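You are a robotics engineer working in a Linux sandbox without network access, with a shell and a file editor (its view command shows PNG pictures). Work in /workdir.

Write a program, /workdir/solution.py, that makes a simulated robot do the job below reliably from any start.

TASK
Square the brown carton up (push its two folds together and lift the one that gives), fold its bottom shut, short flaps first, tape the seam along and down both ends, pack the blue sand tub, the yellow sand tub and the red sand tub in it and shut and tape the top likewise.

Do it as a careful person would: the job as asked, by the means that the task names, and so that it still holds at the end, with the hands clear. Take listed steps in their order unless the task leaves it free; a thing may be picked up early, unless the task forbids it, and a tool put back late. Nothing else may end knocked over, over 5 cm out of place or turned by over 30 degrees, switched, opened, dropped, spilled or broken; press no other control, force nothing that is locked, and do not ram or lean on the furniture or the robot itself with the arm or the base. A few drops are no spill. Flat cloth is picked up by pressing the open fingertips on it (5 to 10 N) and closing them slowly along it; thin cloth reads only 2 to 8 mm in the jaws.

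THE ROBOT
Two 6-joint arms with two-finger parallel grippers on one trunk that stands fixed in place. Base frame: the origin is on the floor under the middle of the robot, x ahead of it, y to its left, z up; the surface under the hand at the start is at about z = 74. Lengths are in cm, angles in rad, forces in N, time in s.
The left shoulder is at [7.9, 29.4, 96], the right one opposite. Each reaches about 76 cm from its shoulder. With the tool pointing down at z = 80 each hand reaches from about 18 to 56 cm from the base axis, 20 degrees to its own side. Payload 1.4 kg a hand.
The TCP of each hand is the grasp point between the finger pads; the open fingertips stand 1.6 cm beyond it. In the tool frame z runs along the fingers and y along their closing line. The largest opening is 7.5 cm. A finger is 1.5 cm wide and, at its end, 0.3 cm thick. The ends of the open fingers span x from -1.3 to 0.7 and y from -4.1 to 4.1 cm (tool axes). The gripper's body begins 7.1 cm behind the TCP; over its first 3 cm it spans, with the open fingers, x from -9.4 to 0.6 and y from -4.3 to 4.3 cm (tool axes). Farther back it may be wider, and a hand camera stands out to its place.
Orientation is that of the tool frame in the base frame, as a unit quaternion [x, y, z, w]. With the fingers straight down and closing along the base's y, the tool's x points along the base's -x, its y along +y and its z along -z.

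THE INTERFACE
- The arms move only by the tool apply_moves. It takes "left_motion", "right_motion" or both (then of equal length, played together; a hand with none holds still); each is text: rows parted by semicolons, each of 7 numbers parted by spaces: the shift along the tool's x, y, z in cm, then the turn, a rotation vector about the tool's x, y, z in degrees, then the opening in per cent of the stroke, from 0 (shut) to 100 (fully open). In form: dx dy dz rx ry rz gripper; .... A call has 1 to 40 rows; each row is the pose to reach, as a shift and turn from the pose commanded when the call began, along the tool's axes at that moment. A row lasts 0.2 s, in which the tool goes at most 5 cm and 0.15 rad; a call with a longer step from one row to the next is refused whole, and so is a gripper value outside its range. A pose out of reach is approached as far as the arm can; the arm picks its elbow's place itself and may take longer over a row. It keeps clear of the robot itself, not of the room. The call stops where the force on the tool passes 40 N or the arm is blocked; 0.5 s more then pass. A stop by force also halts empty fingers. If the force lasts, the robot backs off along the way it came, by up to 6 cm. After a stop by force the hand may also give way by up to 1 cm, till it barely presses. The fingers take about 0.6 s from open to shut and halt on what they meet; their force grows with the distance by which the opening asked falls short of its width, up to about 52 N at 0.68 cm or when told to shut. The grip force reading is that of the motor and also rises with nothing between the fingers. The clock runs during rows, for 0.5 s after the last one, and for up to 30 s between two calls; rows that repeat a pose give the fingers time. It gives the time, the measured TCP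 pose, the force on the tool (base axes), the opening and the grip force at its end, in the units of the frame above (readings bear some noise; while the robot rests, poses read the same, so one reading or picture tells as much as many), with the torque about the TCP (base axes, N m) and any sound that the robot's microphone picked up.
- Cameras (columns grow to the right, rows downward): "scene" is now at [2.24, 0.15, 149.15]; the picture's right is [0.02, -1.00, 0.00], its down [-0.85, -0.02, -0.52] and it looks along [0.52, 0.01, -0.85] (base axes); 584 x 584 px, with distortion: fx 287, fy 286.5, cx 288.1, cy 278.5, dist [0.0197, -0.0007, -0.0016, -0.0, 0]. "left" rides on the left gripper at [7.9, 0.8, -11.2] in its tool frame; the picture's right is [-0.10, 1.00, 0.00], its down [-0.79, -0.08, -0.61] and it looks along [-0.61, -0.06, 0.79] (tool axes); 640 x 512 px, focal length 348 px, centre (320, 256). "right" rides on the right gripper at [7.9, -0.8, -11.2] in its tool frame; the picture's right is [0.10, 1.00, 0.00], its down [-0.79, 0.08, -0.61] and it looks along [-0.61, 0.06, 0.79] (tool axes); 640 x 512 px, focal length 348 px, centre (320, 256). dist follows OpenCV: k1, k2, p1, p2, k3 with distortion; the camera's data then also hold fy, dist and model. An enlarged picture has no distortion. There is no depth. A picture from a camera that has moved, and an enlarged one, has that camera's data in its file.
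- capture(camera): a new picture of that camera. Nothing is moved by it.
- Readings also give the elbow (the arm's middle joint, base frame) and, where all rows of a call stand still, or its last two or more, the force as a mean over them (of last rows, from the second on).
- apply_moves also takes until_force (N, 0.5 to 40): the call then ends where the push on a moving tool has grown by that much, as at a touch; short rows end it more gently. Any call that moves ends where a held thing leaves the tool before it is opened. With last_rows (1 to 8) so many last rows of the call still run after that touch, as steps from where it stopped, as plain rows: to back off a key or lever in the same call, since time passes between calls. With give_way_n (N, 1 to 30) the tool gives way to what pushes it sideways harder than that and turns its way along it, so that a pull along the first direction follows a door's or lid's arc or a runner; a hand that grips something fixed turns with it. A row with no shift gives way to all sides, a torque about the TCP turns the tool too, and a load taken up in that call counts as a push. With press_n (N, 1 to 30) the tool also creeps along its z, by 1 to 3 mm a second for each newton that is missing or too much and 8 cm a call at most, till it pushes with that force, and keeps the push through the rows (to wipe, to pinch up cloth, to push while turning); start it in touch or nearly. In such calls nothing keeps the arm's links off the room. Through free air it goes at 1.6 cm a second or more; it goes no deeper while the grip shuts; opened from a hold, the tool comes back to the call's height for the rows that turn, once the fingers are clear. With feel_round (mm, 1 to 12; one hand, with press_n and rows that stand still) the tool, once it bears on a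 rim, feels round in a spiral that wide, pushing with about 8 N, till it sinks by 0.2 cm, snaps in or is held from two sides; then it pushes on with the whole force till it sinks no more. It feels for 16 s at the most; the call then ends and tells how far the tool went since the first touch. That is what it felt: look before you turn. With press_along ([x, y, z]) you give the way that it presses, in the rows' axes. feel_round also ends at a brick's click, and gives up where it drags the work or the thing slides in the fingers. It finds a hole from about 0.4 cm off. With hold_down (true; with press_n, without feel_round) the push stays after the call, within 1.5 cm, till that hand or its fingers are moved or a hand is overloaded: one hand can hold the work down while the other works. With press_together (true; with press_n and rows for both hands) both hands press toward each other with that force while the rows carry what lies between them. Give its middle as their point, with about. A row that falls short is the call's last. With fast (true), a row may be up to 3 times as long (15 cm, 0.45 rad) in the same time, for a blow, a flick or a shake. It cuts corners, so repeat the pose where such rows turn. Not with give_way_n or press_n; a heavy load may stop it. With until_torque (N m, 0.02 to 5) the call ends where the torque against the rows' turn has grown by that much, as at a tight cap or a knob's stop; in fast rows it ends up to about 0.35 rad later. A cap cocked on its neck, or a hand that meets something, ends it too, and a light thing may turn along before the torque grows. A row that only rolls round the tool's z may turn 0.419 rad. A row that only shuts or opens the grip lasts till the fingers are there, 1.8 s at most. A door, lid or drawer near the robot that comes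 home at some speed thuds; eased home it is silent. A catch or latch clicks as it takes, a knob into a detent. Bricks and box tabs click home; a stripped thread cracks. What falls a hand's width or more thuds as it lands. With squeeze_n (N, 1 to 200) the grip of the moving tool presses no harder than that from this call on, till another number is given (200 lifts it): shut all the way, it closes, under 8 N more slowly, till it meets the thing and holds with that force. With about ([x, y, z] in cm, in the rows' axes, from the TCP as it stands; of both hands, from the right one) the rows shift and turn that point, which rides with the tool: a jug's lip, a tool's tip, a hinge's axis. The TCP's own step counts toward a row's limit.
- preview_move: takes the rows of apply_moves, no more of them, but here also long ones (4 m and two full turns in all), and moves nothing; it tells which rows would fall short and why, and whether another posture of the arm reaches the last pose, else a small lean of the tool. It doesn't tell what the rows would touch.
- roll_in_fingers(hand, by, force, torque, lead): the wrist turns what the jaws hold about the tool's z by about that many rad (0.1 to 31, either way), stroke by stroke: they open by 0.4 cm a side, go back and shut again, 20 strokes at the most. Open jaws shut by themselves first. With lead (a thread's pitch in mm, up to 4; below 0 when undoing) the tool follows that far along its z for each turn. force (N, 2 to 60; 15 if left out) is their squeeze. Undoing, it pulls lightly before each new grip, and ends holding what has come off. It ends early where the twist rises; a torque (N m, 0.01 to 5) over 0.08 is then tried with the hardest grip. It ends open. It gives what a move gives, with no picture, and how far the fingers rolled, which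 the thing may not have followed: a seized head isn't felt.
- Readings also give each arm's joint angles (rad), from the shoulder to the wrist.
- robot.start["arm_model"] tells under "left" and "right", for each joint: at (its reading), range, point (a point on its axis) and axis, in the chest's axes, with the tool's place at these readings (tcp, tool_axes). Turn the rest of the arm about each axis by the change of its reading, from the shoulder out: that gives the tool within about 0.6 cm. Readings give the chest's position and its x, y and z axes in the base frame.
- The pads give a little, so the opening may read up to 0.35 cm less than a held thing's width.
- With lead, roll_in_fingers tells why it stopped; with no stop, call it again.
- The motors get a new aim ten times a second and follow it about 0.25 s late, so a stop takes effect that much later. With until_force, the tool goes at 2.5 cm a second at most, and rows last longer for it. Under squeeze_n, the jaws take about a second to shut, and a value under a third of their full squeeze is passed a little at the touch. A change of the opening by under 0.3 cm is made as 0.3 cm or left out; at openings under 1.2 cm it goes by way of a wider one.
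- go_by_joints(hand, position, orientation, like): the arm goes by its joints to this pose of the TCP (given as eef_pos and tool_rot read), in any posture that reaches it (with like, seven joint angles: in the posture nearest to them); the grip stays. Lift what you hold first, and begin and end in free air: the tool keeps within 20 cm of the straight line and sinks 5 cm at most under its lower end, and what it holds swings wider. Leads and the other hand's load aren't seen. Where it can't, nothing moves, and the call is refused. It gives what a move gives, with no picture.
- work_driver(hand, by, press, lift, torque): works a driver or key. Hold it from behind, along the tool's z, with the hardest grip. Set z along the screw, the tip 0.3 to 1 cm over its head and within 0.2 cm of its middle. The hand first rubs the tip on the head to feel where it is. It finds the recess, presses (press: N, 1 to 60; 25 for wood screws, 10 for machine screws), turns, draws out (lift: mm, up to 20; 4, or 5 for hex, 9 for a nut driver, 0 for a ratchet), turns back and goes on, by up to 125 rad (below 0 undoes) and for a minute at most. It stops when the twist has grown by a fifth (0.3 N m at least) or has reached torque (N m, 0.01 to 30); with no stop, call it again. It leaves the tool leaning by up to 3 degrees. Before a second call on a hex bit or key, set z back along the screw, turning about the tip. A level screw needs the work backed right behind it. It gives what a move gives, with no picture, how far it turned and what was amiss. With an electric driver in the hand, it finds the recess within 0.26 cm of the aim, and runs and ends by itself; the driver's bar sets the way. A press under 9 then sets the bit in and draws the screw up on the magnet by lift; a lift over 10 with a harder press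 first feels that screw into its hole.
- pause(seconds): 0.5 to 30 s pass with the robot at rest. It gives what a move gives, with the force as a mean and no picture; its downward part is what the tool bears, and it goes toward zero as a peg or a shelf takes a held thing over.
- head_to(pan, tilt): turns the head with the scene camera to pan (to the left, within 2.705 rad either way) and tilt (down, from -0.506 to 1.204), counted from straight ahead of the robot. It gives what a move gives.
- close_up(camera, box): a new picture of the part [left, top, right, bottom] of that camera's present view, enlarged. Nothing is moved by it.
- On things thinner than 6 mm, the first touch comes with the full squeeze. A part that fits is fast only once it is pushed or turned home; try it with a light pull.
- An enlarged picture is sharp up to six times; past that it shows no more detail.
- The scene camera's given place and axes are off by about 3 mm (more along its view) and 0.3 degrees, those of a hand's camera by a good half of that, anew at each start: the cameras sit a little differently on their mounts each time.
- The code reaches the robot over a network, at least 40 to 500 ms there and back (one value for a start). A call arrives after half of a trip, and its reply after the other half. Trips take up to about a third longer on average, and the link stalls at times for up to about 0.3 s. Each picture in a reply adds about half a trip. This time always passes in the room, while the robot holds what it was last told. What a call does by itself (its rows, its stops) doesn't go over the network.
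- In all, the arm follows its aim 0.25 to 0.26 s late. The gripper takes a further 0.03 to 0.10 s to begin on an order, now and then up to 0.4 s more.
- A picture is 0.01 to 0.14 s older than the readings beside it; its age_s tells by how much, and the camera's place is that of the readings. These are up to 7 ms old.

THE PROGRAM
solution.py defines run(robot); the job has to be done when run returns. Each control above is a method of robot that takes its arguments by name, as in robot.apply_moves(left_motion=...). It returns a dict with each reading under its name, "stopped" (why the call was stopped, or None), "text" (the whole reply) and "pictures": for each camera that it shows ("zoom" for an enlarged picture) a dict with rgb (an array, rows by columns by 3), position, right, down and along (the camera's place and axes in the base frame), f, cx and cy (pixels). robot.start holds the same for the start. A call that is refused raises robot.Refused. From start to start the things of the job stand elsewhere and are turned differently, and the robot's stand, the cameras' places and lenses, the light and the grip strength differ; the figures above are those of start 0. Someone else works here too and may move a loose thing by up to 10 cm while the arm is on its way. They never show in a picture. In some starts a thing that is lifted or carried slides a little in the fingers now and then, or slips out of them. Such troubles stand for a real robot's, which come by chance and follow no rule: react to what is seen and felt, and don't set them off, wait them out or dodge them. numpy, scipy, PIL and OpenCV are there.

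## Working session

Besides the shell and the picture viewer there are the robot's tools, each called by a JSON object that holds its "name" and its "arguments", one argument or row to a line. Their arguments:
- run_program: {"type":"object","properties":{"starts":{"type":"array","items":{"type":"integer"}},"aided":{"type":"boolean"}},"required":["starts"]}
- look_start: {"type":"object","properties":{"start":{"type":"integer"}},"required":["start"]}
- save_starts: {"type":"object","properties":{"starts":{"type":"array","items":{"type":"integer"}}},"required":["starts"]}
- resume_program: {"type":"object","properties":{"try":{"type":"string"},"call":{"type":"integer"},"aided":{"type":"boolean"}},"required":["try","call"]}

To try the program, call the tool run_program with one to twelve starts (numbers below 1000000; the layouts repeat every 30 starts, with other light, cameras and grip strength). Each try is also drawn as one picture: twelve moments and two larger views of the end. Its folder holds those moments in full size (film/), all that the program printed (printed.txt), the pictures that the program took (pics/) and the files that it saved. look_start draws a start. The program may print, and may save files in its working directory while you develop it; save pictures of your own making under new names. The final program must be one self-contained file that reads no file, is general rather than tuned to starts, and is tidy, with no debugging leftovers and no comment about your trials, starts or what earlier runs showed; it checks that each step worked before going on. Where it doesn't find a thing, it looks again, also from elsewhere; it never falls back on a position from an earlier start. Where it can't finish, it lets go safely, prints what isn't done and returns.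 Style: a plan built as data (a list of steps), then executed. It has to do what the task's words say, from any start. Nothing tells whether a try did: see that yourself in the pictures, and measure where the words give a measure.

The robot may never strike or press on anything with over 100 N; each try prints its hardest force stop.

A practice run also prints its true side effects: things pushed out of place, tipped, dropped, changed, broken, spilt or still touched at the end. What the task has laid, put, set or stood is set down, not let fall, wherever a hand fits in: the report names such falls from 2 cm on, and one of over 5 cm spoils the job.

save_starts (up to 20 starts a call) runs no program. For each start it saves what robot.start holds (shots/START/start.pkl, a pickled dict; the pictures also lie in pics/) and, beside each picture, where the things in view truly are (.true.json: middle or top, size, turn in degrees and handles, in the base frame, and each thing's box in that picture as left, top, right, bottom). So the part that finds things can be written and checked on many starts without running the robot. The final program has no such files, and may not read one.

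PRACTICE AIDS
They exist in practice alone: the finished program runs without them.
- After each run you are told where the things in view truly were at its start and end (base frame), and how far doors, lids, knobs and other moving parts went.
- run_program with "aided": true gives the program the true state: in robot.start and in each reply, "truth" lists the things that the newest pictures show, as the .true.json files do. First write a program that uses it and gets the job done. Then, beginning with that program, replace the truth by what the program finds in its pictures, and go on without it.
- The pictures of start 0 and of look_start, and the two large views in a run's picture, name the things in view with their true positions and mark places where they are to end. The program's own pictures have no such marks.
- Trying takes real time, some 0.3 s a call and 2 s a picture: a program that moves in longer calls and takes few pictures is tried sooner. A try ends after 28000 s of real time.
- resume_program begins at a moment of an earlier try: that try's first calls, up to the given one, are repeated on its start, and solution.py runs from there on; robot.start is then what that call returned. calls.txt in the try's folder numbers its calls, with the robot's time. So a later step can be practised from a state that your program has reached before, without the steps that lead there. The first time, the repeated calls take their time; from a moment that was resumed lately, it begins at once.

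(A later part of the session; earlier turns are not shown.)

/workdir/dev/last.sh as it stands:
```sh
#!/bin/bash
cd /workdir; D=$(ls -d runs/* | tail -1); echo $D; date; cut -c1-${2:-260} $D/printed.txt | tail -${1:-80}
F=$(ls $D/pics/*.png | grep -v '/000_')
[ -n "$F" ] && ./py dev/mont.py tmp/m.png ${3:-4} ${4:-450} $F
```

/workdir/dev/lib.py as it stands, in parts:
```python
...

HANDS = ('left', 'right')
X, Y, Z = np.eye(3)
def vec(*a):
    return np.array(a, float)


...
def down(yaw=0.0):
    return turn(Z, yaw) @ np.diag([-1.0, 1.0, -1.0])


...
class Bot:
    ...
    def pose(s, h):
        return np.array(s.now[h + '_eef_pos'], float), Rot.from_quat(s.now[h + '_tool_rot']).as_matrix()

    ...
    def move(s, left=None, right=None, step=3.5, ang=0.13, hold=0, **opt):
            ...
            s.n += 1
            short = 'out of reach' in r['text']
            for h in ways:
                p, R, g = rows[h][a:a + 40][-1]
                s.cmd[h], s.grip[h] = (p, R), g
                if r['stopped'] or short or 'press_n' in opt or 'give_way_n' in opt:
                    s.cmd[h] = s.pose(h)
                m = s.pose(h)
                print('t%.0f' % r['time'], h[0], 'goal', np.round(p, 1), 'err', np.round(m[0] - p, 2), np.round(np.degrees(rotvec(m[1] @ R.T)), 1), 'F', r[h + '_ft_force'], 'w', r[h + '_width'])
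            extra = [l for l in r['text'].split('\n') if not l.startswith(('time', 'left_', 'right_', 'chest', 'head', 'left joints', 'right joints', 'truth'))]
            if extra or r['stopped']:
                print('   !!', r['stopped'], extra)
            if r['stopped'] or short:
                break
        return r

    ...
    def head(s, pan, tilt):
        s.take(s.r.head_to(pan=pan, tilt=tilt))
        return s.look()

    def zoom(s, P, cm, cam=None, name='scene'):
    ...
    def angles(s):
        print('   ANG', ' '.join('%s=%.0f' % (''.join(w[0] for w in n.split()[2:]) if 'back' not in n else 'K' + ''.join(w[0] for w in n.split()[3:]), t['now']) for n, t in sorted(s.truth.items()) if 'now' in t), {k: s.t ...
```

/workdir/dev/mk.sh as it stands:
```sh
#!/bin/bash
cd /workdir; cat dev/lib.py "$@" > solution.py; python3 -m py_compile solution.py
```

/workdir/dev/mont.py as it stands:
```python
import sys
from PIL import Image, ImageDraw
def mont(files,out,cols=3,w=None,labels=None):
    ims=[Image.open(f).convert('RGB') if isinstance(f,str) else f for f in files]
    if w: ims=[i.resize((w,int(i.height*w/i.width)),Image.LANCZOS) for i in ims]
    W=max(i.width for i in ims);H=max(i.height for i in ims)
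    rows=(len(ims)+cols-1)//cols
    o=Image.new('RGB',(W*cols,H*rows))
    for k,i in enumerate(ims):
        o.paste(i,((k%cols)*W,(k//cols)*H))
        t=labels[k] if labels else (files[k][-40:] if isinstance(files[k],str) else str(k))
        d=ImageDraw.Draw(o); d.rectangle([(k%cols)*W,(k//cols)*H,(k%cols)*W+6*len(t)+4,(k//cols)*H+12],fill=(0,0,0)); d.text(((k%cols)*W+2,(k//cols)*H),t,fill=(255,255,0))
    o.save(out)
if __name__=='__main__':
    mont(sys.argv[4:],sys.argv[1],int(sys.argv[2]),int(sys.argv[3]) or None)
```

View /workdir/tmp/m.png

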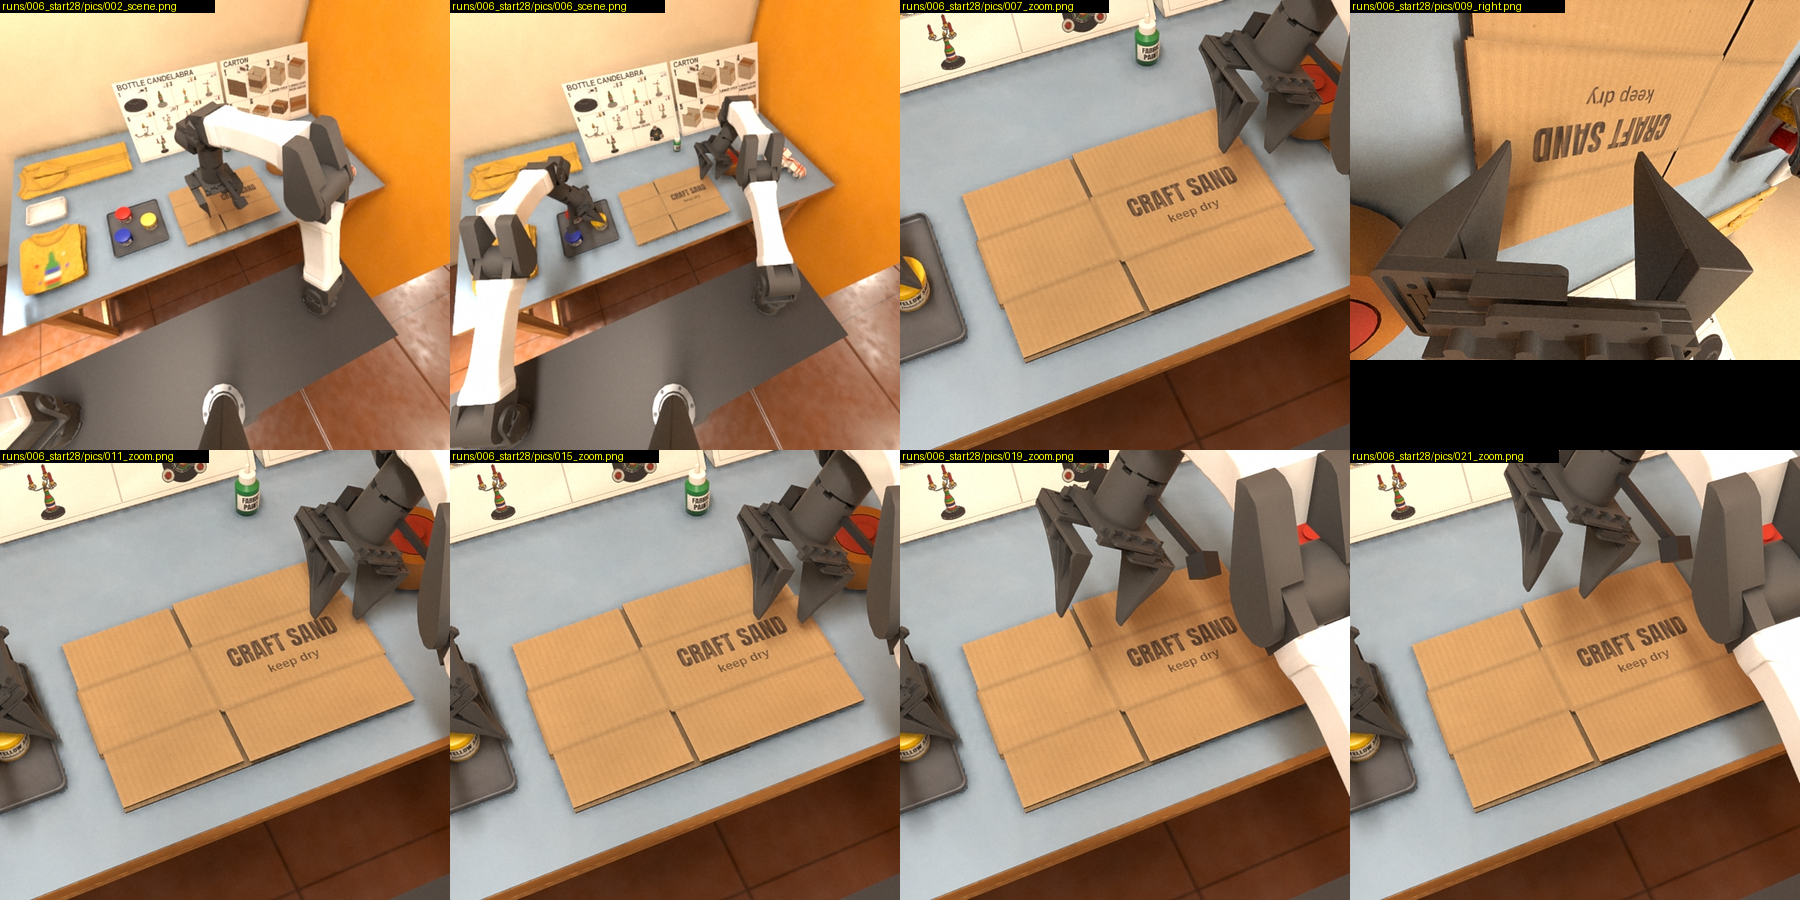

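```bash
cd /workdir; python3 - <<'E'
s=open('dev/lib.py').read()
s=s.replace("HANDS = ('left', 'right')","""LOG = open('log.txt', 'a', buffering=1) if __name__ != 'lib' else None


def log(*a):
    print(*a, file=LOG)


HANDS = ('left', 'right')""")
s=s.replace("print('t%.0f'","log('t%.0f'").replace("print('   !!'","log('   !!'").replace("print('   ANG'","log('   ANG'")
open('dev/lib.py','w').write(s)
E
sed -i 's#\$D/printed.txt#$D/log.txt#' dev/last.sh
cat > tmp/e.py <<'E'


def run(robot):
    b = Bot(robot)
    log(b.pose('left')[0], b.pose('right')[0])
    b.move(left=(vec(20, 48, 98), down(45)), right=(vec(18, -48, 98), down(-45)), step=4.5)
    c = b.head(-0.35, 0.95)
    pics = {'scene': c.__dict__}
    t = b.truth
    pics['carton'] = b.zoom(t['brown carton back wall']['centre'] + 7 * Y, 27).__dict__
    pics['gun'] = b.zoom(t.get('red tape gun', {'centre': [55, -55, 77]})['centre'], 20).__dict__
    pickle.dump((pics, b.truth), open('survey.pkl', 'wb'))
E
dev/mk.sh tmp/e.py
```

```text
(no output)
```

{"name": "run_program", "arguments": {
  "starts": [0,1,2,3,4,5,6,7,8,9,10,11],
  "aided": true
}}

```text
start 0: the program ran to its end; ended at 5 s after 5 calls; force stops 0; side effects: none; picture: runs/007_start0/film.png
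truly, at the start (base frame, cm): brown carton middle [41.3, -13.9, 74.2], turned -98.0 degrees; blue sand tub middle [46.5, 21.0, 76.5], turned -107.0 degrees; brown carton inside top [36.9, -13.3, 81.8], turned -98.0 degrees; yellow sand tub middle [49.6, 11.7, 76.5], turned -69.0 degrees; red sand tub middle [55.6, 19.5, 76.5], turned -100.0 degrees; brown carton left bottom flap middle [33.4, -9.3, 74.8], turned to 0.0 degrees (shut 90.0, open 0.0); brown carton front bottom flap middle [32.5, -12.7, 74.2], turned to 0.0 degrees (shut 90.0, open 0.0); brown carton left wall middle [41.8, -10.5, 74.8], turned to 2.0 degrees (shut 90.0, open 0.0); order tray middle [50.7, 16.4, 74.6], turned -88.0 degrees; brown carton back bottom flap middle [30.5, -27.6, 75.1], turned to 0.0 degrees (shut 90.0, open 0.0); brown carton left top flap middle [50.2, -11.6, 74.8], turned to 0.0 degrees (shut 90.0, open 0.0); brown carton front top flap middle [50.1, -15.1, 74.2], turned to 0.0 degrees (shut 90.0, open 0.0); brown carton back wall middle [39.3, -28.8, 75.1], turned to 178.0 degrees (shut 90.0, open 0.0); folded yellow t-shirt middle [46.8, 40.8, 77.1], turned -89.0 degrees; folded yellow t-shirt middle [47.9, 40.1, 75.0], turned -91.0 degrees; brown carton back top flap middle [48.1, -30.0, 75.1], turned to 0.0 degrees (shut 90.0, open 0.0)
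truly, at the end (base frame, cm): brown carton middle [41.3, -13.9, 74.2], turned -98.0 degrees; blue sand tub middle [46.5, 21.0, 76.5], turned -107.0 degrees; brown carton inside top [36.9, -13.3, 81.8], turned -98.0 degrees; yellow sand tub middle [49.6, 11.7, 76.5], turned -69.0 degrees; red sand tub middle [55.6, 19.5, 76.5], turned -100.0 degrees; brown carton right bottom flap middle [30.4, -31.1, 74.4], turned to -0.0 degrees (shut 90.0, open 0.0); brown carton back bottom flap middle [30.5, -27.6, 75.1], turned to 0.0 degrees (shut 90.0, open 0.0); brown carton right wall middle [38.8, -32.3, 74.4], turned to 2.0 degrees (shut 90.0, open 0.0); folded yellow t-shirt middle [46.8, 40.8, 77.1], turned -89.0 degrees; brown carton back wall middle [39.3, -28.8, 75.1], turned to 178.0 degrees (shut 90.0, open 0.0); folded yellow t-shirt middle [47.9, 40.1, 75.0], turned -91.0 degrees; brown carton right top flap middle [47.3, -33.4, 74.4], turned to -0.0 degrees (shut 90.0, open 0.0); brown carton back top flap middle [48.1, -30.0, 75.1], turned to 0.0 degrees (shut 90.0, open 0.0); red tape gun middle [51.3, -51.8, 76.9], turned -8.0 degrees; tea towel middle [47.7, -68.9, 76.1], its own corners [[36.5, -69.5, 74.1], [45.6, -73.7, 74.1], [60.5, -71.2, 74.1], [46.2, -71.6, 79.9]], 20% lying open; brown carton front bottom flap middle [32.5, -12.7, 74.2], turned to 0.0 degrees (shut 90.0, open 0.0)
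truly, parts that move: brown carton left bottom flap turns from 90 (shut) to 0 (open) degrees: 0 at the start, 0 to 0 on the way, 0 at the end; brown carton front bottom flap turns from 90 (shut) to 0 (open) degrees: 0 at the start, 0 to 0 on the way, 0 at the end; brown carton left wall turns from 90 (shut) to 0 (open) degrees: 2 at the start, 2 to 2 on the way, 2 at the end; brown carton back bottom flap turns from 90 (shut) to 0 (open) degrees: 0 at the start, 0 to 0 on the way, 0 at the end; brown carton left top flap turns from 90 (shut) to 0 (open) degrees: 0 at the start, 0 to 0 on the way, 0 at the end; brown carton front top flap turns from 90 (shut) to 0 (open) degrees: 0 at the start, 0 to 0 on the way, 0 at the end; brown carton back wall turns from 90 (shut) to 0 (open) degrees: 178 at the start, 178 to 178 on the way, 178 at the end; brown carton back top flap turns from 90 (shut) to 0 (open) degrees: 0 at the start, 0 to 0 on the way, 0 at the end

start 1: the program ran to its end; ended at 4 s after 5 calls; force stops 0; side effects: none; picture: runs/007_start1/film.png
truly, at the start (base frame, cm): brown carton middle [46.4, -19.4, 74.2], turned -78.0 degrees; blue sand tub middle [48.6, 13.9, 76.5], turned -108.0 degrees; brown carton inside top [42.1, -20.3, 81.8], turned -78.0 degrees; yellow sand tub middle [51.6, 4.6, 76.5], turned -70.0 degrees; red sand tub middle [57.7, 12.4, 76.5], turned -101.0 degrees; brown carton left bottom flap middle [37.4, -17.7, 74.8], turned to 0.0 degrees (shut 90.0, open 0.0); brown carton front bottom flap middle [37.8, -21.3, 74.2], turned to 0.0 degrees (shut 90.0, open 0.0); brown carton left wall middle [45.7, -15.9, 74.8], turned to 2.0 degrees (shut 90.0, open 0.0); brown carton back bottom flap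 middle [41.0, -35.9, 75.1], turned to 0.0 degrees (shut 90.0, open 0.0); folded yellow t-shirt middle [51.8, 35.8, 77.1], turned -89.0 degrees; brown carton left top flap middle [54.0, -14.1, 74.8], turned to 0.0 degrees (shut 90.0, open 0.0); brown carton back wall middle [49.7, -34.0, 75.1], turned to 178.0 degrees (shut 90.0, open 0.0); brown carton front top flap middle [55.1, -17.5, 74.2], turned to 0.0 degrees (shut 90.0, open 0.0); folded yellow t-shirt middle [52.9, 35.1, 75.0], turned -91.0 degrees; brown carton back top flap middle [58.3, -32.1, 75.1], turned to 0.0 degrees (shut 90.0, open 0.0); order tray middle [52.7, 9.3, 74.6], turned -89.0 degrees
truly, at the end (base frame, cm): blue sand tub middle [48.6, 13.9, 76.5], turned -108.0 degrees; brown carton inside top [42.1, -20.3, 81.8], turned -78.0 degrees; yellow sand tub middle [51.6, 4.6, 76.5], turned -70.0 degrees; red sand tub middle [57.7, 12.4, 76.5], turned -101.0 degrees; brown carton back bottom flap middle [41.0, -35.9, 75.1], turned to 0.0 degrees (shut 90.0, open 0.0); brown carton right bottom flap middle [42.1, -39.3, 74.4], turned to -0.0 degrees (shut 90.0, open 0.0); folded yellow t-shirt middle [51.8, 35.8, 77.1], turned -89.0 degrees; folded yellow t-shirt middle [52.9, 35.1, 75.0], turned -91.0 degrees; brown carton front bottom flap middle [37.8, -21.3, 74.2], turned to 0.0 degrees (shut 90.0, open 0.0); brown carton back wall middle [49.7, -34.0, 75.1], turned to 178.0 degrees (shut 90.0, open 0.0); brown carton left bottom flap middle [37.4, -17.7, 74.8], turned to 0.0 degrees (shut 90.0, open 0.0)
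truly, parts that move: brown carton left bottom flap turns from 90 (shut) to 0 (open) degrees: 0 at the start, 0 to 0 on the way, 0 at the end; brown carton front bottom flap turns from 90 (shut) to 0 (open) degrees: 0 at the start, 0 to 0 on the way, 0 at the end; brown carton left wall turns from 90 (shut) to 0 (open) degrees: 2 at the start, 2 to 2 on the way, 2 at the end; brown carton back bottom flap turns from 90 (shut) to 0 (open) degrees: 0 at the start, 0 to 0 on the way, 0 at the end; brown carton left top flap turns from 90 (shut) to 0 (open) degrees: 0 at the start, 0 to 0 on the way, 0 at the end; brown carton back wall turns from 90 (shut) to 0 (open) degrees: 178 at the start, 178 to 178 on the way, 178 at the end; brown carton front top flap turns from 90 (shut) to 0 (open) degrees: 0 at the start, 0 to 0 on the way, 0 at the end; brown carton back top flap turns from 90 (shut) to 0 (open) degrees: 0 at the start, 0 to 0 on the way, 0 at the end

start 2: the program ran to its end; ended at 4 s after 5 calls; force stops 0; side effects: none; picture: runs/007_start2/film.png
truly, at the start (base frame, cm): blue sand tub middle [49.7, 15.9, 76.5], turned -125.0 degrees; brown carton inside top [47.1, -18.6, 81.8], turned -82.0 degrees; yellow sand tub middle [49.7, 6.1, 76.5], turned -88.0 degrees; red sand tub middle [57.8, 11.7, 76.5], turned -119.0 degrees; brown carton front bottom flap middle [42.7, -19.2, 74.2], turned to 0.0 degrees (shut 90.0, open 0.0); brown carton left bottom flap middle [42.6, -15.7, 74.8], turned to 0.0 degrees (shut 90.0, open 0.0); brown carton back bottom flap middle [44.7, -34.1, 75.1], turned to 0.0 degrees (shut 90.0, open 0.0); brown carton left wall middle [51.0, -14.6, 74.8], turned to 2.0 degrees (shut 90.0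, open 0.0); brown carton back wall middle [53.5, -32.9, 75.1], turned to 178.0 degrees (shut 90.0, open 0.0); brown carton left top flap middle [59.4, -13.4, 74.8], turned to 0.0 degrees (shut 90.0, open 0.0); brown carton front top flap middle [60.3, -16.8, 74.2], turned to 0.0 degrees (shut 90.0, open 0.0); folded yellow t-shirt middle [56.8, 35.8, 77.1], turned -89.0 degrees; brown carton back top flap middle [62.3, -31.7, 75.1], turned to 0.0 degrees (shut 90.0, open 0.0); folded yellow t-shirt middle [57.9, 35.1, 75.0], turned -91.0 degrees; order tray middle [52.2, 10.2, 74.6], turned -107.0 degrees
truly, at the end (base frame, cm): blue sand tub middle [49.7, 15.9, 76.5], turned -125.0 degrees; brown carton inside top [47.1, -18.6, 81.8], turned -82.0 degrees; yellow sand tub middle [49.7, 6.1, 76.5], turned -88.0 degrees; red sand tub middle [57.8, 11.7, 76.5], turned -119.0 degrees; brown carton right bottom flap middle [45.5, -37.5, 74.4], turned to -0.0 degrees (shut 90.0, open 0.0); brown carton back bottom flap middle [44.7, -34.1, 75.1], turned to 0.0 degrees (shut 90.0, open 0.0); folded yellow t-shirt middle [56.8, 35.8, 77.1], turned -89.0 degrees; brown carton front bottom flap middle [42.7, -19.2, 74.2], turned to 0.0 degrees (shut 90.0, open 0.0); brown carton back wall middle [53.5, -32.9, 75.1], turned to 178.0 degrees (shut 90.0, open 0.0)
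truly, parts that move: brown carton front bottom flap turns from 90 (shut) to 0 (open) degrees: 0 at the start, 0 to 0 on the way, 0 at the end; brown carton left bottom flap turns from 90 (shut) to 0 (open) degrees: 0 at the start, 0 to 0 on the way, 0 at the end; brown carton back bottom flap turns from 90 (shut) to 0 (open) degrees: 0 at the start, 0 to 0 on the way, 0 at the end; brown carton left wall turns from 90 (shut) to 0 (open) degrees: 2 at the start, 2 to 2 on the way, 2 at the end; brown carton back wall turns from 90 (shut) to 0 (open) degrees: 178 at the start, 178 to 178 on the way, 178 at the end; brown carton left top flap turns from 90 (shut) to 0 (open) degrees: 0 at the start, 0 to 0 on the way, 0 at the end; brown carton front top flap turns from 90 (shut) to 0 (open) degrees: 0 at the start, 0 to 0 on the way, 0 at the end; brown carton back top flap turns from 90 (shut) to 0 (open) degrees: 0 at the start, 0 to 0 on the way, 0 at the end

start 3: the program ran to its end; ended at 5 s after 5 calls; force stops 0; side effects: none; picture: runs/007_start3/film.png
truly, at the start (base frame, cm): blue sand tub middle [47.4, 14.1, 76.5], turned -96.0 degrees; brown carton inside top [43.6, -16.5, 81.8], turned -98.0 degrees; yellow sand tub middle [52.2, 5.6, 76.5], turned -58.0 degrees; red sand tub middle [56.6, 14.4, 76.5], turned -89.0 degrees; brown carton left bottom flap middle [40.1, -12.4, 74.8], turned to 0.0 degrees (shut 90.0, open 0.0); brown carton front bottom flap middle [39.2, -15.9, 74.2], turned to 0.0 degrees (shut 90.0, open 0.0); folded yellow t-shirt middle [51.8, 35.8, 77.1], turned -89.0 degrees; brown carton back bottom flap middle [37.0, -30.7, 75.1], turned to 0.0 degrees (shut 90.0, open 0.0); brown carton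 left wall middle [48.5, -13.7, 74.8], turned to 2.0 degrees (shut 90.0, open 0.0); folded yellow t-shirt middle [52.9, 35.1, 75.0], turned -91.0 degrees; brown carton back wall middle [45.8, -32.0, 75.1], turned to 178.0 degrees (shut 90.0, open 0.0); brown carton left top flap middle [56.9, -14.9, 74.8], turned to 0.0 degrees (shut 90.0, open 0.0); brown carton front top flap middle [56.8, -18.5, 74.2], turned to 0.0 degrees (shut 90.0, open 0.0); brown carton back top flap middle [54.6, -33.3, 75.1], turned to 0.0 degrees (shut 90.0, open 0.0); order tray middle [52.3, 10.4, 74.6], turned -77.0 degrees
truly, at the end (base frame, cm): blue sand tub middle [47.4, 14.1, 76.5], turned -96.0 degrees; brown carton inside top [43.6, -16.5, 81.8], turned -98.0 degrees; yellow sand tub middle [52.2, 5.6, 76.5], turned -58.0 degrees; red sand tub middle [56.6, 14.4, 76.5], turned -89.0 degrees; brown carton right bottom flap middle [36.9, -34.2, 74.4], turned to -0.0 degrees (shut 90.0, open 0.0); brown carton back bottom flap middle [37.0, -30.7, 75.1], turned to 0.0 degrees (shut 90.0, open 0.0); brown carton back wall middle [45.8, -32.0, 75.1], turned to 178.0 degrees (shut 90.0, open 0.0); folded yellow t-shirt middle [51.8, 35.8, 77.1], turned -89.0 degrees; folded yellow t-shirt middle [52.9, 35.1, 75.0], turned -91.0 degrees
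truly, parts that move: brown carton left bottom flap turns from 90 (shut) to 0 (open) degrees: 0 at the start, 0 to 0 on the way, 0 at the end; brown carton front bottom flap turns from 90 (shut) to 0 (open) degrees: 0 at the start, 0 to 0 on the way, 0 at the end; brown carton back bottom flap turns from 90 (shut) to 0 (open) degrees: 0 at the start, 0 to 0 on the way, 0 at the end; brown carton left wall turns from 90 (shut) to 0 (open) degrees: 2 at the start, 2 to 2 on the way, 2 at the end; brown carton back wall turns from 90 (shut) to 0 (open) degrees: 178 at the start, 178 to 178 on the way, 178 at the end; brown carton left top flap turns from 90 (shut) to 0 (open) degrees: 0 at the start, 0 to 0 on the way, 0 at the end; brown carton front top flap turns from 90 (shut) to 0 (open) degrees: 0 at the start, 0 to 0 on the way, 0 at the end; brown carton back top flap turns from 90 (shut) to 0 (open) degrees: 0 at the start, 0 to 0 on the way, 0 at the end

start 4: the program ran to its end; ended at 5 s after 5 calls; force stops 0; side effects: none; picture: runs/007_start4/film.png
truly, at the start (base frame, cm): brown carton middle [47.2, -16.1, 74.2], turned -82.0 degrees; blue sand tub middle [51.9, 14.1, 76.5], turned -112.0 degrees; brown carton inside top [42.8, -16.7, 81.8], turned -82.0 degrees; yellow sand tub middle [54.1, 4.5, 76.5], turned -75.0 degrees; red sand tub middle [60.8, 11.9, 76.5], turned -105.0 degrees; brown carton left bottom flap middle [38.3, -13.8, 74.8], turned to 0.0 degrees (shut 90.0, open 0.0); brown carton front bottom flap middle [38.4, -17.3, 74.2], turned to 0.0 degrees (shut 90.0, open 0.0); brown carton left wall middle [46.7, -12.6, 74.8], turned to 2.0 degrees (shut 90.0, open 0.0); brown carton back bottom flap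 middle [40.4, -32.2, 75.1], turned to 0.0 degrees (shut 90.0, open 0.0); brown carton back wall middle [49.2, -30.9, 75.1], turned to 178.0 degrees (shut 90.0, open 0.0); brown carton left top flap middle [55.2, -11.5, 74.8], turned to 0.0 degrees (shut 90.0, open 0.0); folded yellow t-shirt middle [51.8, 35.8, 77.1], turned -89.0 degrees; brown carton front top flap middle [56.0, -14.9, 74.2], turned to 0.0 degrees (shut 90.0, open 0.0); folded yellow t-shirt middle [52.9, 35.1, 75.0], turned -91.0 degrees; brown carton back top flap middle [58.0, -29.7, 75.1], turned to 0.0 degrees (shut 90.0, open 0.0); order tray middle [55.6, 9.1, 74.6], turned -93.0 degrees
truly, at the end (base frame, cm): brown carton middle [47.2, -16.1, 74.2], turned -82.0 degrees; blue sand tub middle [51.9, 14.1, 76.5], turned -112.0 degrees; brown carton inside top [42.8, -16.7, 81.8], turned -82.0 degrees; yellow sand tub middle [54.1, 4.5, 76.5], turned -75.0 degrees; red sand tub middle [60.8, 11.9, 76.5], turned -105.0 degrees; brown carton right bottom flap middle [41.3, -35.6, 74.4], turned to -0.0 degrees (shut 90.0, open 0.0); brown carton back bottom flap middle [40.4, -32.2, 75.1], turned to 0.0 degrees (shut 90.0, open 0.0); folded yellow t-shirt middle [51.8, 35.8, 77.1], turned -89.0 degrees; folded yellow t-shirt middle [52.9, 35.1, 75.0], turned -91.0 degrees; brown carton back wall middle [49.2, -30.9, 75.1], turned to 178.0 degrees (shut 90.0, open 0.0); brown carton front bottom flap middle [38.4, -17.3, 74.2], turned to 0.0 degrees (shut 90.0, open 0.0)
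truly, parts that move: brown carton left bottom flap turns from 90 (shut) to 0 (open) degrees: 0 at the start, 0 to 0 on the way, 0 at the end; brown carton front bottom flap turns from 90 (shut) to 0 (open) degrees: 0 at the start, 0 to 0 on the way, 0 at the end; brown carton left wall turns from 90 (shut) to 0 (open) degrees: 2 at the start, 2 to 2 on the way, 2 at the end; brown carton back bottom flap turns from 90 (shut) to 0 (open) degrees: 0 at the start, 0 to 0 on the way, 0 at the end; brown carton back wall turns from 90 (shut) to 0 (open) degrees: 178 at the start, 178 to 178 on the way, 178 at the end; brown carton left top flap turns from 90 (shut) to 0 (open) degrees: 0 at the start, 0 to 0 on the way, 0 at the end; brown carton front top flap turns from 90 (shut) to 0 (open) degrees: 0 at the start, 0 to 0 on the way, 0 at the end; brown carton back top flap turns from 90 (shut) to 0 (open) degrees: 0 at the start, 0 to 0 on the way, 0 at the end

start 5: the program ran to its end; ended at 5 s after 5 calls; force stops 0; side effects: none; picture: runs/007_start5/film.png
truly, at the start (base frame, cm): brown carton middle [42.8, -6.4, 74.2], turned -90.0 degrees; blue sand tub middle [47.8, 23.9, 76.5], turned -122.0 degrees; brown carton inside top [38.3, -6.4, 81.8], turned -90.0 degrees; yellow sand tub middle [48.4, 14.1, 76.5], turned -85.0 degrees; red sand tub middle [56.2, 20.2, 76.5], turned -116.0 degrees; brown carton left bottom flap middle [34.3, -2.9, 74.8], turned to 0.0 degrees (shut 90.0, open 0.0); brown carton front bottom flap middle [33.9, -6.4, 74.2], turned to 0.0 degrees (shut 90.0, open 0.0); brown carton back bottom flap middle [34.0, -21.4, 75.1], turned to 0.0 degrees (shut 90.0, open 0.0); brown carton left wall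 middle [42.8, -2.9, 74.8], turned to 2.0 degrees (shut 90.0, open 0.0); brown carton back wall middle [42.9, -21.4, 75.1], turned to 178.0 degrees (shut 90.0, open 0.0); brown carton left top flap middle [51.3, -2.8, 74.8], turned to 0.0 degrees (shut 90.0, open 0.0); brown carton front top flap middle [51.7, -6.3, 74.2], turned to 0.0 degrees (shut 90.0, open 0.0); order tray middle [50.6, 18.4, 74.6], turned -104.0 degrees; brown carton back top flap middle [51.7, -21.3, 75.1], turned to 0.0 degrees (shut 90.0, open 0.0); folded yellow t-shirt middle [46.8, 45.8, 77.1], turned -89.0 degrees; folded yellow t-shirt middle [47.9, 45.1, 75.0], turned -91.0 degrees
truly, at the end (base frame, cm): brown carton middle [42.8, -6.4, 74.2], turned -90.0 degrees; blue sand tub middle [47.8, 23.9, 76.5], turned -122.0 degrees; brown carton inside top [38.3, -6.4, 81.8], turned -90.0 degrees; yellow sand tub middle [48.4, 14.1, 76.5], turned -85.0 degrees; red sand tub middle [56.2, 20.2, 76.5], turned -116.0 degrees; folded yellow t-shirt middle [46.8, 45.8, 77.1], turned -89.0 degrees; brown carton right bottom flap middle [34.4, -24.9, 74.4], turned to -0.0 degrees (shut 90.0, open 0.0); folded yellow t-shirt middle [47.9, 45.1, 75.0], turned -91.0 degrees; brown carton back bottom flap middle [34.0, -21.4, 75.1], turned to 0.0 degrees (shut 90.0, open 0.0); tea towel middle [47.7, -63.9, 76.1], its own corners [[36.5, -64.5, 74.1], [45.6, -68.7, 74.1], [60.5, -66.2, 74.1], [46.2, -66.6, 79.9]], 20% lying open; brown carton right wall middle [42.9, -24.9, 74.4], turned to 2.0 degrees (shut 90.0, open 0.0); brown carton back wall middle [42.9, -21.4, 75.1], turned to 178.0 degrees (shut 90.0, open 0.0)
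truly, parts that move: brown carton left bottom flap turns from 90 (shut) to 0 (open) degrees: 0 at the start, 0 to 0 on the way, 0 at the end; brown carton front bottom flap turns from 90 (shut) to 0 (open) degrees: 0 at the start, 0 to 0 on the way, 0 at the end; brown carton back bottom flap turns from 90 (shut) to 0 (open) degrees: 0 at the start, 0 to 0 on the way, 0 at the end; brown carton left wall turns from 90 (shut) to 0 (open) degrees: 2 at the start, 2 to 2 on the way, 2 at the end; brown carton back wall turns from 90 (shut) to 0 (open) degrees: 178 at the start, 178 to 178 on the way, 178 at the end; brown carton left top flap turns from 90 (shut) to 0 (open) degrees: 0 at the start, 0 to 0 on the way, 0 at the end; brown carton front top flap turns from 90 (shut) to 0 (open) degrees: 0 at the start, 0 to 0 on the way, 0 at the end; brown carton back top flap turns from 90 (shut) to 0 (open) degrees: 0 at the start, 0 to 0 on the way, 0 at the end

start 6: the program ran to its end; ended at 4 s after 5 calls; force stops 0; side effects: none; picture: runs/007_start6/film.png
truly, at the start (base frame, cm): brown carton middle [46.3, -19.6, 74.2], turned -61.0 degrees; blue sand tub middle [49.0, 15.4, 76.5], turned -114.0 degrees; brown carton inside top [42.4, -21.8, 81.8], turned -61.0 degrees; yellow sand tub middle [50.9, 5.8, 76.5], turned -77.0 degrees; red sand tub middle [57.8, 12.9, 76.5], turned -107.0 degrees; brown carton left bottom flap middle [37.2, -20.6, 74.8], turned to 0.0 degrees (shut 90.0, open 0.0); brown carton front bottom flap middle [38.5, -23.9, 74.2], turned to 0.0 degrees (shut 90.0, open 0.0); brown carton left wall middle [44.6, -16.5, 74.8], turned to 2.0 degrees (shut 90.0, open 0.0); brown carton back bottom flap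 middle [45.7, -37.0, 75.1], turned to 0.0 degrees (shut 90.0, open 0.0); brown carton left top flap middle [52.1, -12.5, 74.8], turned to 0.0 degrees (shut 90.0, open 0.0); order tray middle [52.5, 10.4, 74.6], turned -95.0 degrees; brown carton front top flap middle [54.1, -15.4, 74.2], turned to 0.0 degrees (shut 90.0, open 0.0); brown carton back wall middle [53.5, -32.8, 75.1], turned to 178.0 degrees (shut 90.0, open 0.0); brown carton back top flap middle [61.3, -28.5, 75.1], turned to 0.0 degrees (shut 90.0, open 0.0); folded yellow t-shirt middle [51.8, 35.8, 77.1], turned -89.0 degrees; folded yellow t-shirt middle [52.9, 35.1, 75.0], turned -91.0 degrees
truly, at the end (base frame, cm): brown carton middle [46.3, -19.6, 74.2], turned -61.0 degrees; blue sand tub middle [49.0, 15.4, 76.5], turned -114.0 degrees; brown carton inside top [42.4, -21.8, 81.8], turned -61.0 degrees; yellow sand tub middle [50.9, 5.8, 76.5], turned -77.0 degrees; red sand tub middle [57.8, 12.9, 76.5], turned -107.0 degrees; brown carton back bottom flap middle [45.7, -37.0, 75.1], turned to 0.0 degrees (shut 90.0, open 0.0); brown carton right bottom flap middle [47.7, -39.9, 74.4], turned to -0.0 degrees (shut 90.0, open 0.0); brown carton front bottom flap middle [38.5, -23.9, 74.2], turned to 0.0 degrees (shut 90.0, open 0.0); brown carton left bottom flap middle [37.2, -20.6, 74.8], turned to 0.0 degrees (shut 90.0, open 0.0); folded yellow t-shirt middle [51.8, 35.8, 77.1], turned -89.0 degrees; folded yellow t-shirt middle [52.9, 35.1, 75.0], turned -91.0 degrees; brown carton back wall middle [53.5, -32.8, 75.1], turned to 178.0 degrees (shut 90.0, open 0.0)
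truly, parts that move: brown carton left bottom flap turns from 90 (shut) to 0 (open) degrees: 0 at the start, 0 to 0 on the way, 0 at the end; brown carton front bottom flap turns from 90 (shut) to 0 (open) degrees: 0 at the start, 0 to 0 on the way, 0 at the end; brown carton left wall turns from 90 (shut) to 0 (open) degrees: 2 at the start, 2 to 2 on the way, 2 at the end; brown carton back bottom flap turns from 90 (shut) to 0 (open) degrees: 0 at the start, 0 to 0 on the way, 0 at the end; brown carton left top flap turns from 90 (shut) to 0 (open) degrees: 0 at the start, 0 to 0 on the way, 0 at the end; brown carton front top flap turns from 90 (shut) to 0 (open) degrees: 0 at the start, 0 to 0 on the way, 0 at the end; brown carton back wall turns from 90 (shut) to 0 (open) degrees: 178 at the start, 178 to 178 on the way, 178 at the end; brown carton back top flap turns from 90 (shut) to 0 (open) degrees: 0 at the start, 0 to 0 on the way, 0 at the end

start 7: the program ran to its end; ended at 5 s after 5 calls; force stops 0; side effects: none; picture: runs/007_start7/film.png
truly, at the start (base frame, cm): blue sand tub middle [48.8, 14.2, 76.5], turned -99.0 degrees; brown carton inside top [38.5, -17.4, 81.8], turned -100.0 degrees; yellow sand tub middle [53.1, 5.4, 76.5], turned -62.0 degrees; red sand tub middle [58.0, 14.1, 76.5], turned -92.0 degrees; brown carton left bottom flap middle [35.1, -13.2, 74.8], turned to 0.0 degrees (shut 90.0, open 0.0); brown carton front bottom flap middle [34.1, -16.6, 74.2], turned to 0.0 degrees (shut 90.0, open 0.0); brown carton left wall middle [43.5, -14.7, 74.8], turned to 2.0 degrees (shut 90.0, open 0.0); brown carton back bottom flap middle [31.4, -31.3, 75.1], turned to 0.0 degrees (shut 90.0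, open 0.0); brown carton left top flap middle [51.8, -16.3, 74.8], turned to 0.0 degrees (shut 90.0, open 0.0); brown carton back wall middle [40.2, -32.9, 75.1], turned to 178.0 degrees (shut 90.0, open 0.0); folded yellow t-shirt middle [46.8, 35.8, 77.1], turned -89.0 degrees; brown carton front top flap middle [51.6, -19.8, 74.2], turned to 0.0 degrees (shut 90.0, open 0.0); folded yellow t-shirt middle [47.9, 35.1, 75.0], turned -91.0 degrees; brown carton back top flap middle [48.9, -34.5, 75.1], turned to 0.0 degrees (shut 90.0, open 0.0); order tray middle [53.5, 10.3, 74.6], turned -80.0 degrees; white dish middle [67.5, 38.0, 75.1], turned -90.0 degrees
truly, at the end (base frame, cm): blue sand tub middle [48.8, 14.2, 76.5], turned -99.0 degrees; brown carton inside top [38.5, -17.4, 81.8], turned -100.0 degrees; yellow sand tub middle [53.1, 5.4, 76.5], turned -62.0 degrees; red sand tub middle [58.0, 14.1, 76.5], turned -92.0 degrees; brown carton right bottom flap middle [31.2, -34.9, 74.4], turned to -0.0 degrees (shut 90.0, open 0.0); brown carton back bottom flap middle [31.4, -31.3, 75.1], turned to 0.0 degrees (shut 90.0, open 0.0); brown carton back wall middle [40.2, -32.9, 75.1], turned to 178.0 degrees (shut 90.0, open 0.0); folded yellow t-shirt middle [46.8, 35.8, 77.1], turned -89.0 degrees; folded yellow t-shirt middle [47.9, 35.1, 75.0], turned -91.0 degrees; brown carton back top flap middle [48.9, -34.5, 75.1], turned to 0.0 degrees (shut 90.0, open 0.0); brown carton front bottom flap middle [34.1, -16.6, 74.2], turned to 0.0 degrees (shut 90.0, open 0.0); brown carton left bottom flap middle [35.1, -13.2, 74.8], turned to 0.0 degrees (shut 90.0, open 0.0)
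truly, parts that move: brown carton left bottom flap turns from 90 (shut) to 0 (open) degrees: 0 at the start, 0 to 0 on the way, 0 at the end; brown carton front bottom flap turns from 90 (shut) to 0 (open) degrees: 0 at the start, 0 to 0 on the way, 0 at the end; brown carton left wall turns from 90 (shut) to 0 (open) degrees: 2 at the start, 2 to 2 on the way, 2 at the end; brown carton back bottom flap turns from 90 (shut) to 0 (open) degrees: 0 at the start, 0 to 0 on the way, 0 at the end; brown carton left top flap turns from 90 (shut) to 0 (open) degrees: 0 at the start, 0 to 0 on the way, 0 at the end; brown carton back wall turns from 90 (shut) to 0 (open) degrees: 178 at the start, 178 to 178 on the way, 178 at the end; brown carton front top flap turns from 90 (shut) to 0 (open) degrees: 0 at the start, 0 to 0 on the way, 0 at the end; brown carton back top flap turns from 90 (shut) to 0 (open) degrees: 0 at the start, 0 to 0 on the way, 0 at the end

start 8: the program ran to its end; ended at 5 s after 5 calls; force stops 0; side effects: none; picture: runs/007_start8/film.png
truly, at the start (base frame, cm): blue sand tub middle [51.2, 20.7, 76.5], turned -102.0 degrees; brown carton inside top [48.2, -12.2, 81.8], turned -88.0 degrees; yellow sand tub middle [55.1, 11.7, 76.5], turned -65.0 degrees; red sand tub middle [60.4, 20.0, 76.5], turned -95.0 degrees; brown carton left bottom flap middle [44.0, -8.9, 74.8], turned to 0.0 degrees (shut 90.0, open 0.0); brown carton front bottom flap middle [43.8, -12.4, 74.2], turned to 0.0 degrees (shut 90.0, open 0.0); brown carton back bottom flap middle [44.4, -27.4, 75.1], turned to 0.0 degrees (shut 90.0, open 0.0); brown carton left wall middle [52.5, -8.5, 74.8], turned to 2.0 degrees (shut 90.0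, open 0.0); folded yellow t-shirt middle [56.8, 40.8, 77.1], turned -89.0 degrees; brown carton back wall middle [53.2, -27.0, 75.1], turned to 178.0 degrees (shut 90.0, open 0.0); folded yellow t-shirt middle [57.9, 40.1, 75.0], turned -91.0 degrees; brown carton left top flap middle [61.0, -8.2, 74.8], turned to 0.0 degrees (shut 90.0, open 0.0); brown carton front top flap middle [61.5, -11.7, 74.2], turned to 0.0 degrees (shut 90.0, open 0.0); brown carton back top flap middle [62.1, -26.7, 75.1], turned to 0.0 degrees (shut 90.0, open 0.0)
truly, at the end (base frame, cm): blue sand tub middle [51.2, 20.7, 76.5], turned -102.0 degrees; brown carton inside top [48.2, -12.2, 81.8], turned -88.0 degrees; yellow sand tub middle [55.1, 11.7, 76.5], turned -65.0 degrees; red sand tub middle [60.4, 20.0, 76.5], turned -95.0 degrees; brown carton right bottom flap middle [44.9, -30.9, 74.4], turned to -0.0 degrees (shut 90.0, open 0.0); brown carton back bottom flap middle [44.4, -27.4, 75.1], turned to 0.0 degrees (shut 90.0, open 0.0); folded yellow t-shirt middle [56.8, 40.8, 77.1], turned -89.0 degrees; folded yellow t-shirt middle [57.9, 40.1, 75.0], turned -91.0 degrees
truly, parts that move: brown carton left bottom flap turns from 90 (shut) to 0 (open) degrees: 0 at the start, 0 to 0 on the way, 0 at the end; brown carton front bottom flap turns from 90 (shut) to 0 (open) degrees: 0 at the start, 0 to 0 on the way, 0 at the end; brown carton back bottom flap turns from 90 (shut) to 0 (open) degrees: 0 at the start, 0 to 0 on the way, 0 at the end; brown carton left wall turns from 90 (shut) to 0 (open) degrees: 2 at the start, 2 to 2 on the way, 2 at the end; brown carton back wall turns from 90 (shut) to 0 (open) degrees: 178 at the start, 178 to 178 on the way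, 178 at the end; brown carton left top flap turns from 90 (shut) to 0 (open) degrees: 0 at the start, 0 to 0 on the way, 0 at the end; brown carton front top flap turns from 90 (shut) to 0 (open) degrees: 0 at the start, 0 to 0 on the way, 0 at the end; brown carton back top flap turns from 90 (shut) to 0 (open) degrees: 0 at the start, 0 to 0 on the way, 0 at the end

start 9: the program ran to its end; ended at 6 s after 5 calls; force stops 0; side effects: none; picture: runs/007_start9/film.png
truly, at the start (base frame, cm): brown carton middle [46.4, -23.1, 74.2], turned -98.0 degrees; blue sand tub middle [49.4, 8.3, 76.5], turned -108.0 degrees; brown carton inside top [42.0, -22.4, 81.8], turned -98.0 degrees; yellow sand tub middle [52.3, -1.1, 76.5], turned -70.0 degrees; red sand tub middle [58.4, 6.8, 76.5], turned -101.0 degrees; brown carton left bottom flap middle [38.5, -18.3, 74.8], turned to 0.0 degrees (shut 90.0, open 0.0); brown carton front bottom flap middle [37.6, -21.8, 74.2], turned to 0.0 degrees (shut 90.0, open 0.0); brown carton left wall middle [46.9, -19.6, 74.8], turned to 2.0 degrees (shut 90.0, open 0.0); brown carton back bottom flap middle [35.4, -36.6, 75.1], turned to 0.0 degrees (shut 90.0, open 0.0); brown carton back wall middle [44.2, -37.9, 75.1], turned to 178.0 degrees (shut 90.0, open 0.0); brown carton left top flap middle [55.3, -20.8, 74.8], turned to 0.0 degrees (shut 90.0, open 0.0); brown carton front top flap middle [55.2, -24.4, 74.2], turned to 0.0 degrees (shut 90.0, open 0.0); folded yellow t-shirt middle [51.8, 30.8, 77.1], turned -89.0 degrees; brown carton back top flap middle [53.0, -39.2, 75.1], turned to 0.0 degrees (shut 90.0, open 0.0); folded yellow t-shirt middle [52.9, 30.1, 75.0], turned -91.0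 degrees; order tray middle [53.5, 3.7, 74.6], turned -89.0 degrees
truly, at the end (base frame, cm): blue sand tub middle [49.4, 8.3, 76.5], turned -108.0 degrees; brown carton inside top [42.0, -22.4, 81.8], turned -98.0 degrees; yellow sand tub middle [52.3, -1.1, 76.5], turned -70.0 degrees; red sand tub middle [58.4, 6.8, 76.5], turned -101.0 degrees; brown carton right bottom flap middle [35.3, -40.1, 74.4], turned to -0.0 degrees (shut 90.0, open 0.0); brown carton back bottom flap middle [35.4, -36.6, 75.1], turned to 0.0 degrees (shut 90.0, open 0.0); brown carton back wall middle [44.2, -37.9, 75.1], turned to 178.0 degrees (shut 90.0, open 0.0); brown carton front bottom flap middle [37.6, -21.8, 74.2], turned to 0.0 degrees (shut 90.0, open 0.0); folded yellow t-shirt middle [51.8, 30.8, 77.1], turned -89.0 degrees; brown carton back top flap middle [53.0, -39.2, 75.1], turned to 0.0 degrees (shut 90.0, open 0.0); brown carton left bottom flap middle [38.5, -18.3, 74.8], turned to 0.0 degrees (shut 90.0, open 0.0); folded yellow t-shirt middle [52.9, 30.1, 75.0], turned -91.0 degrees
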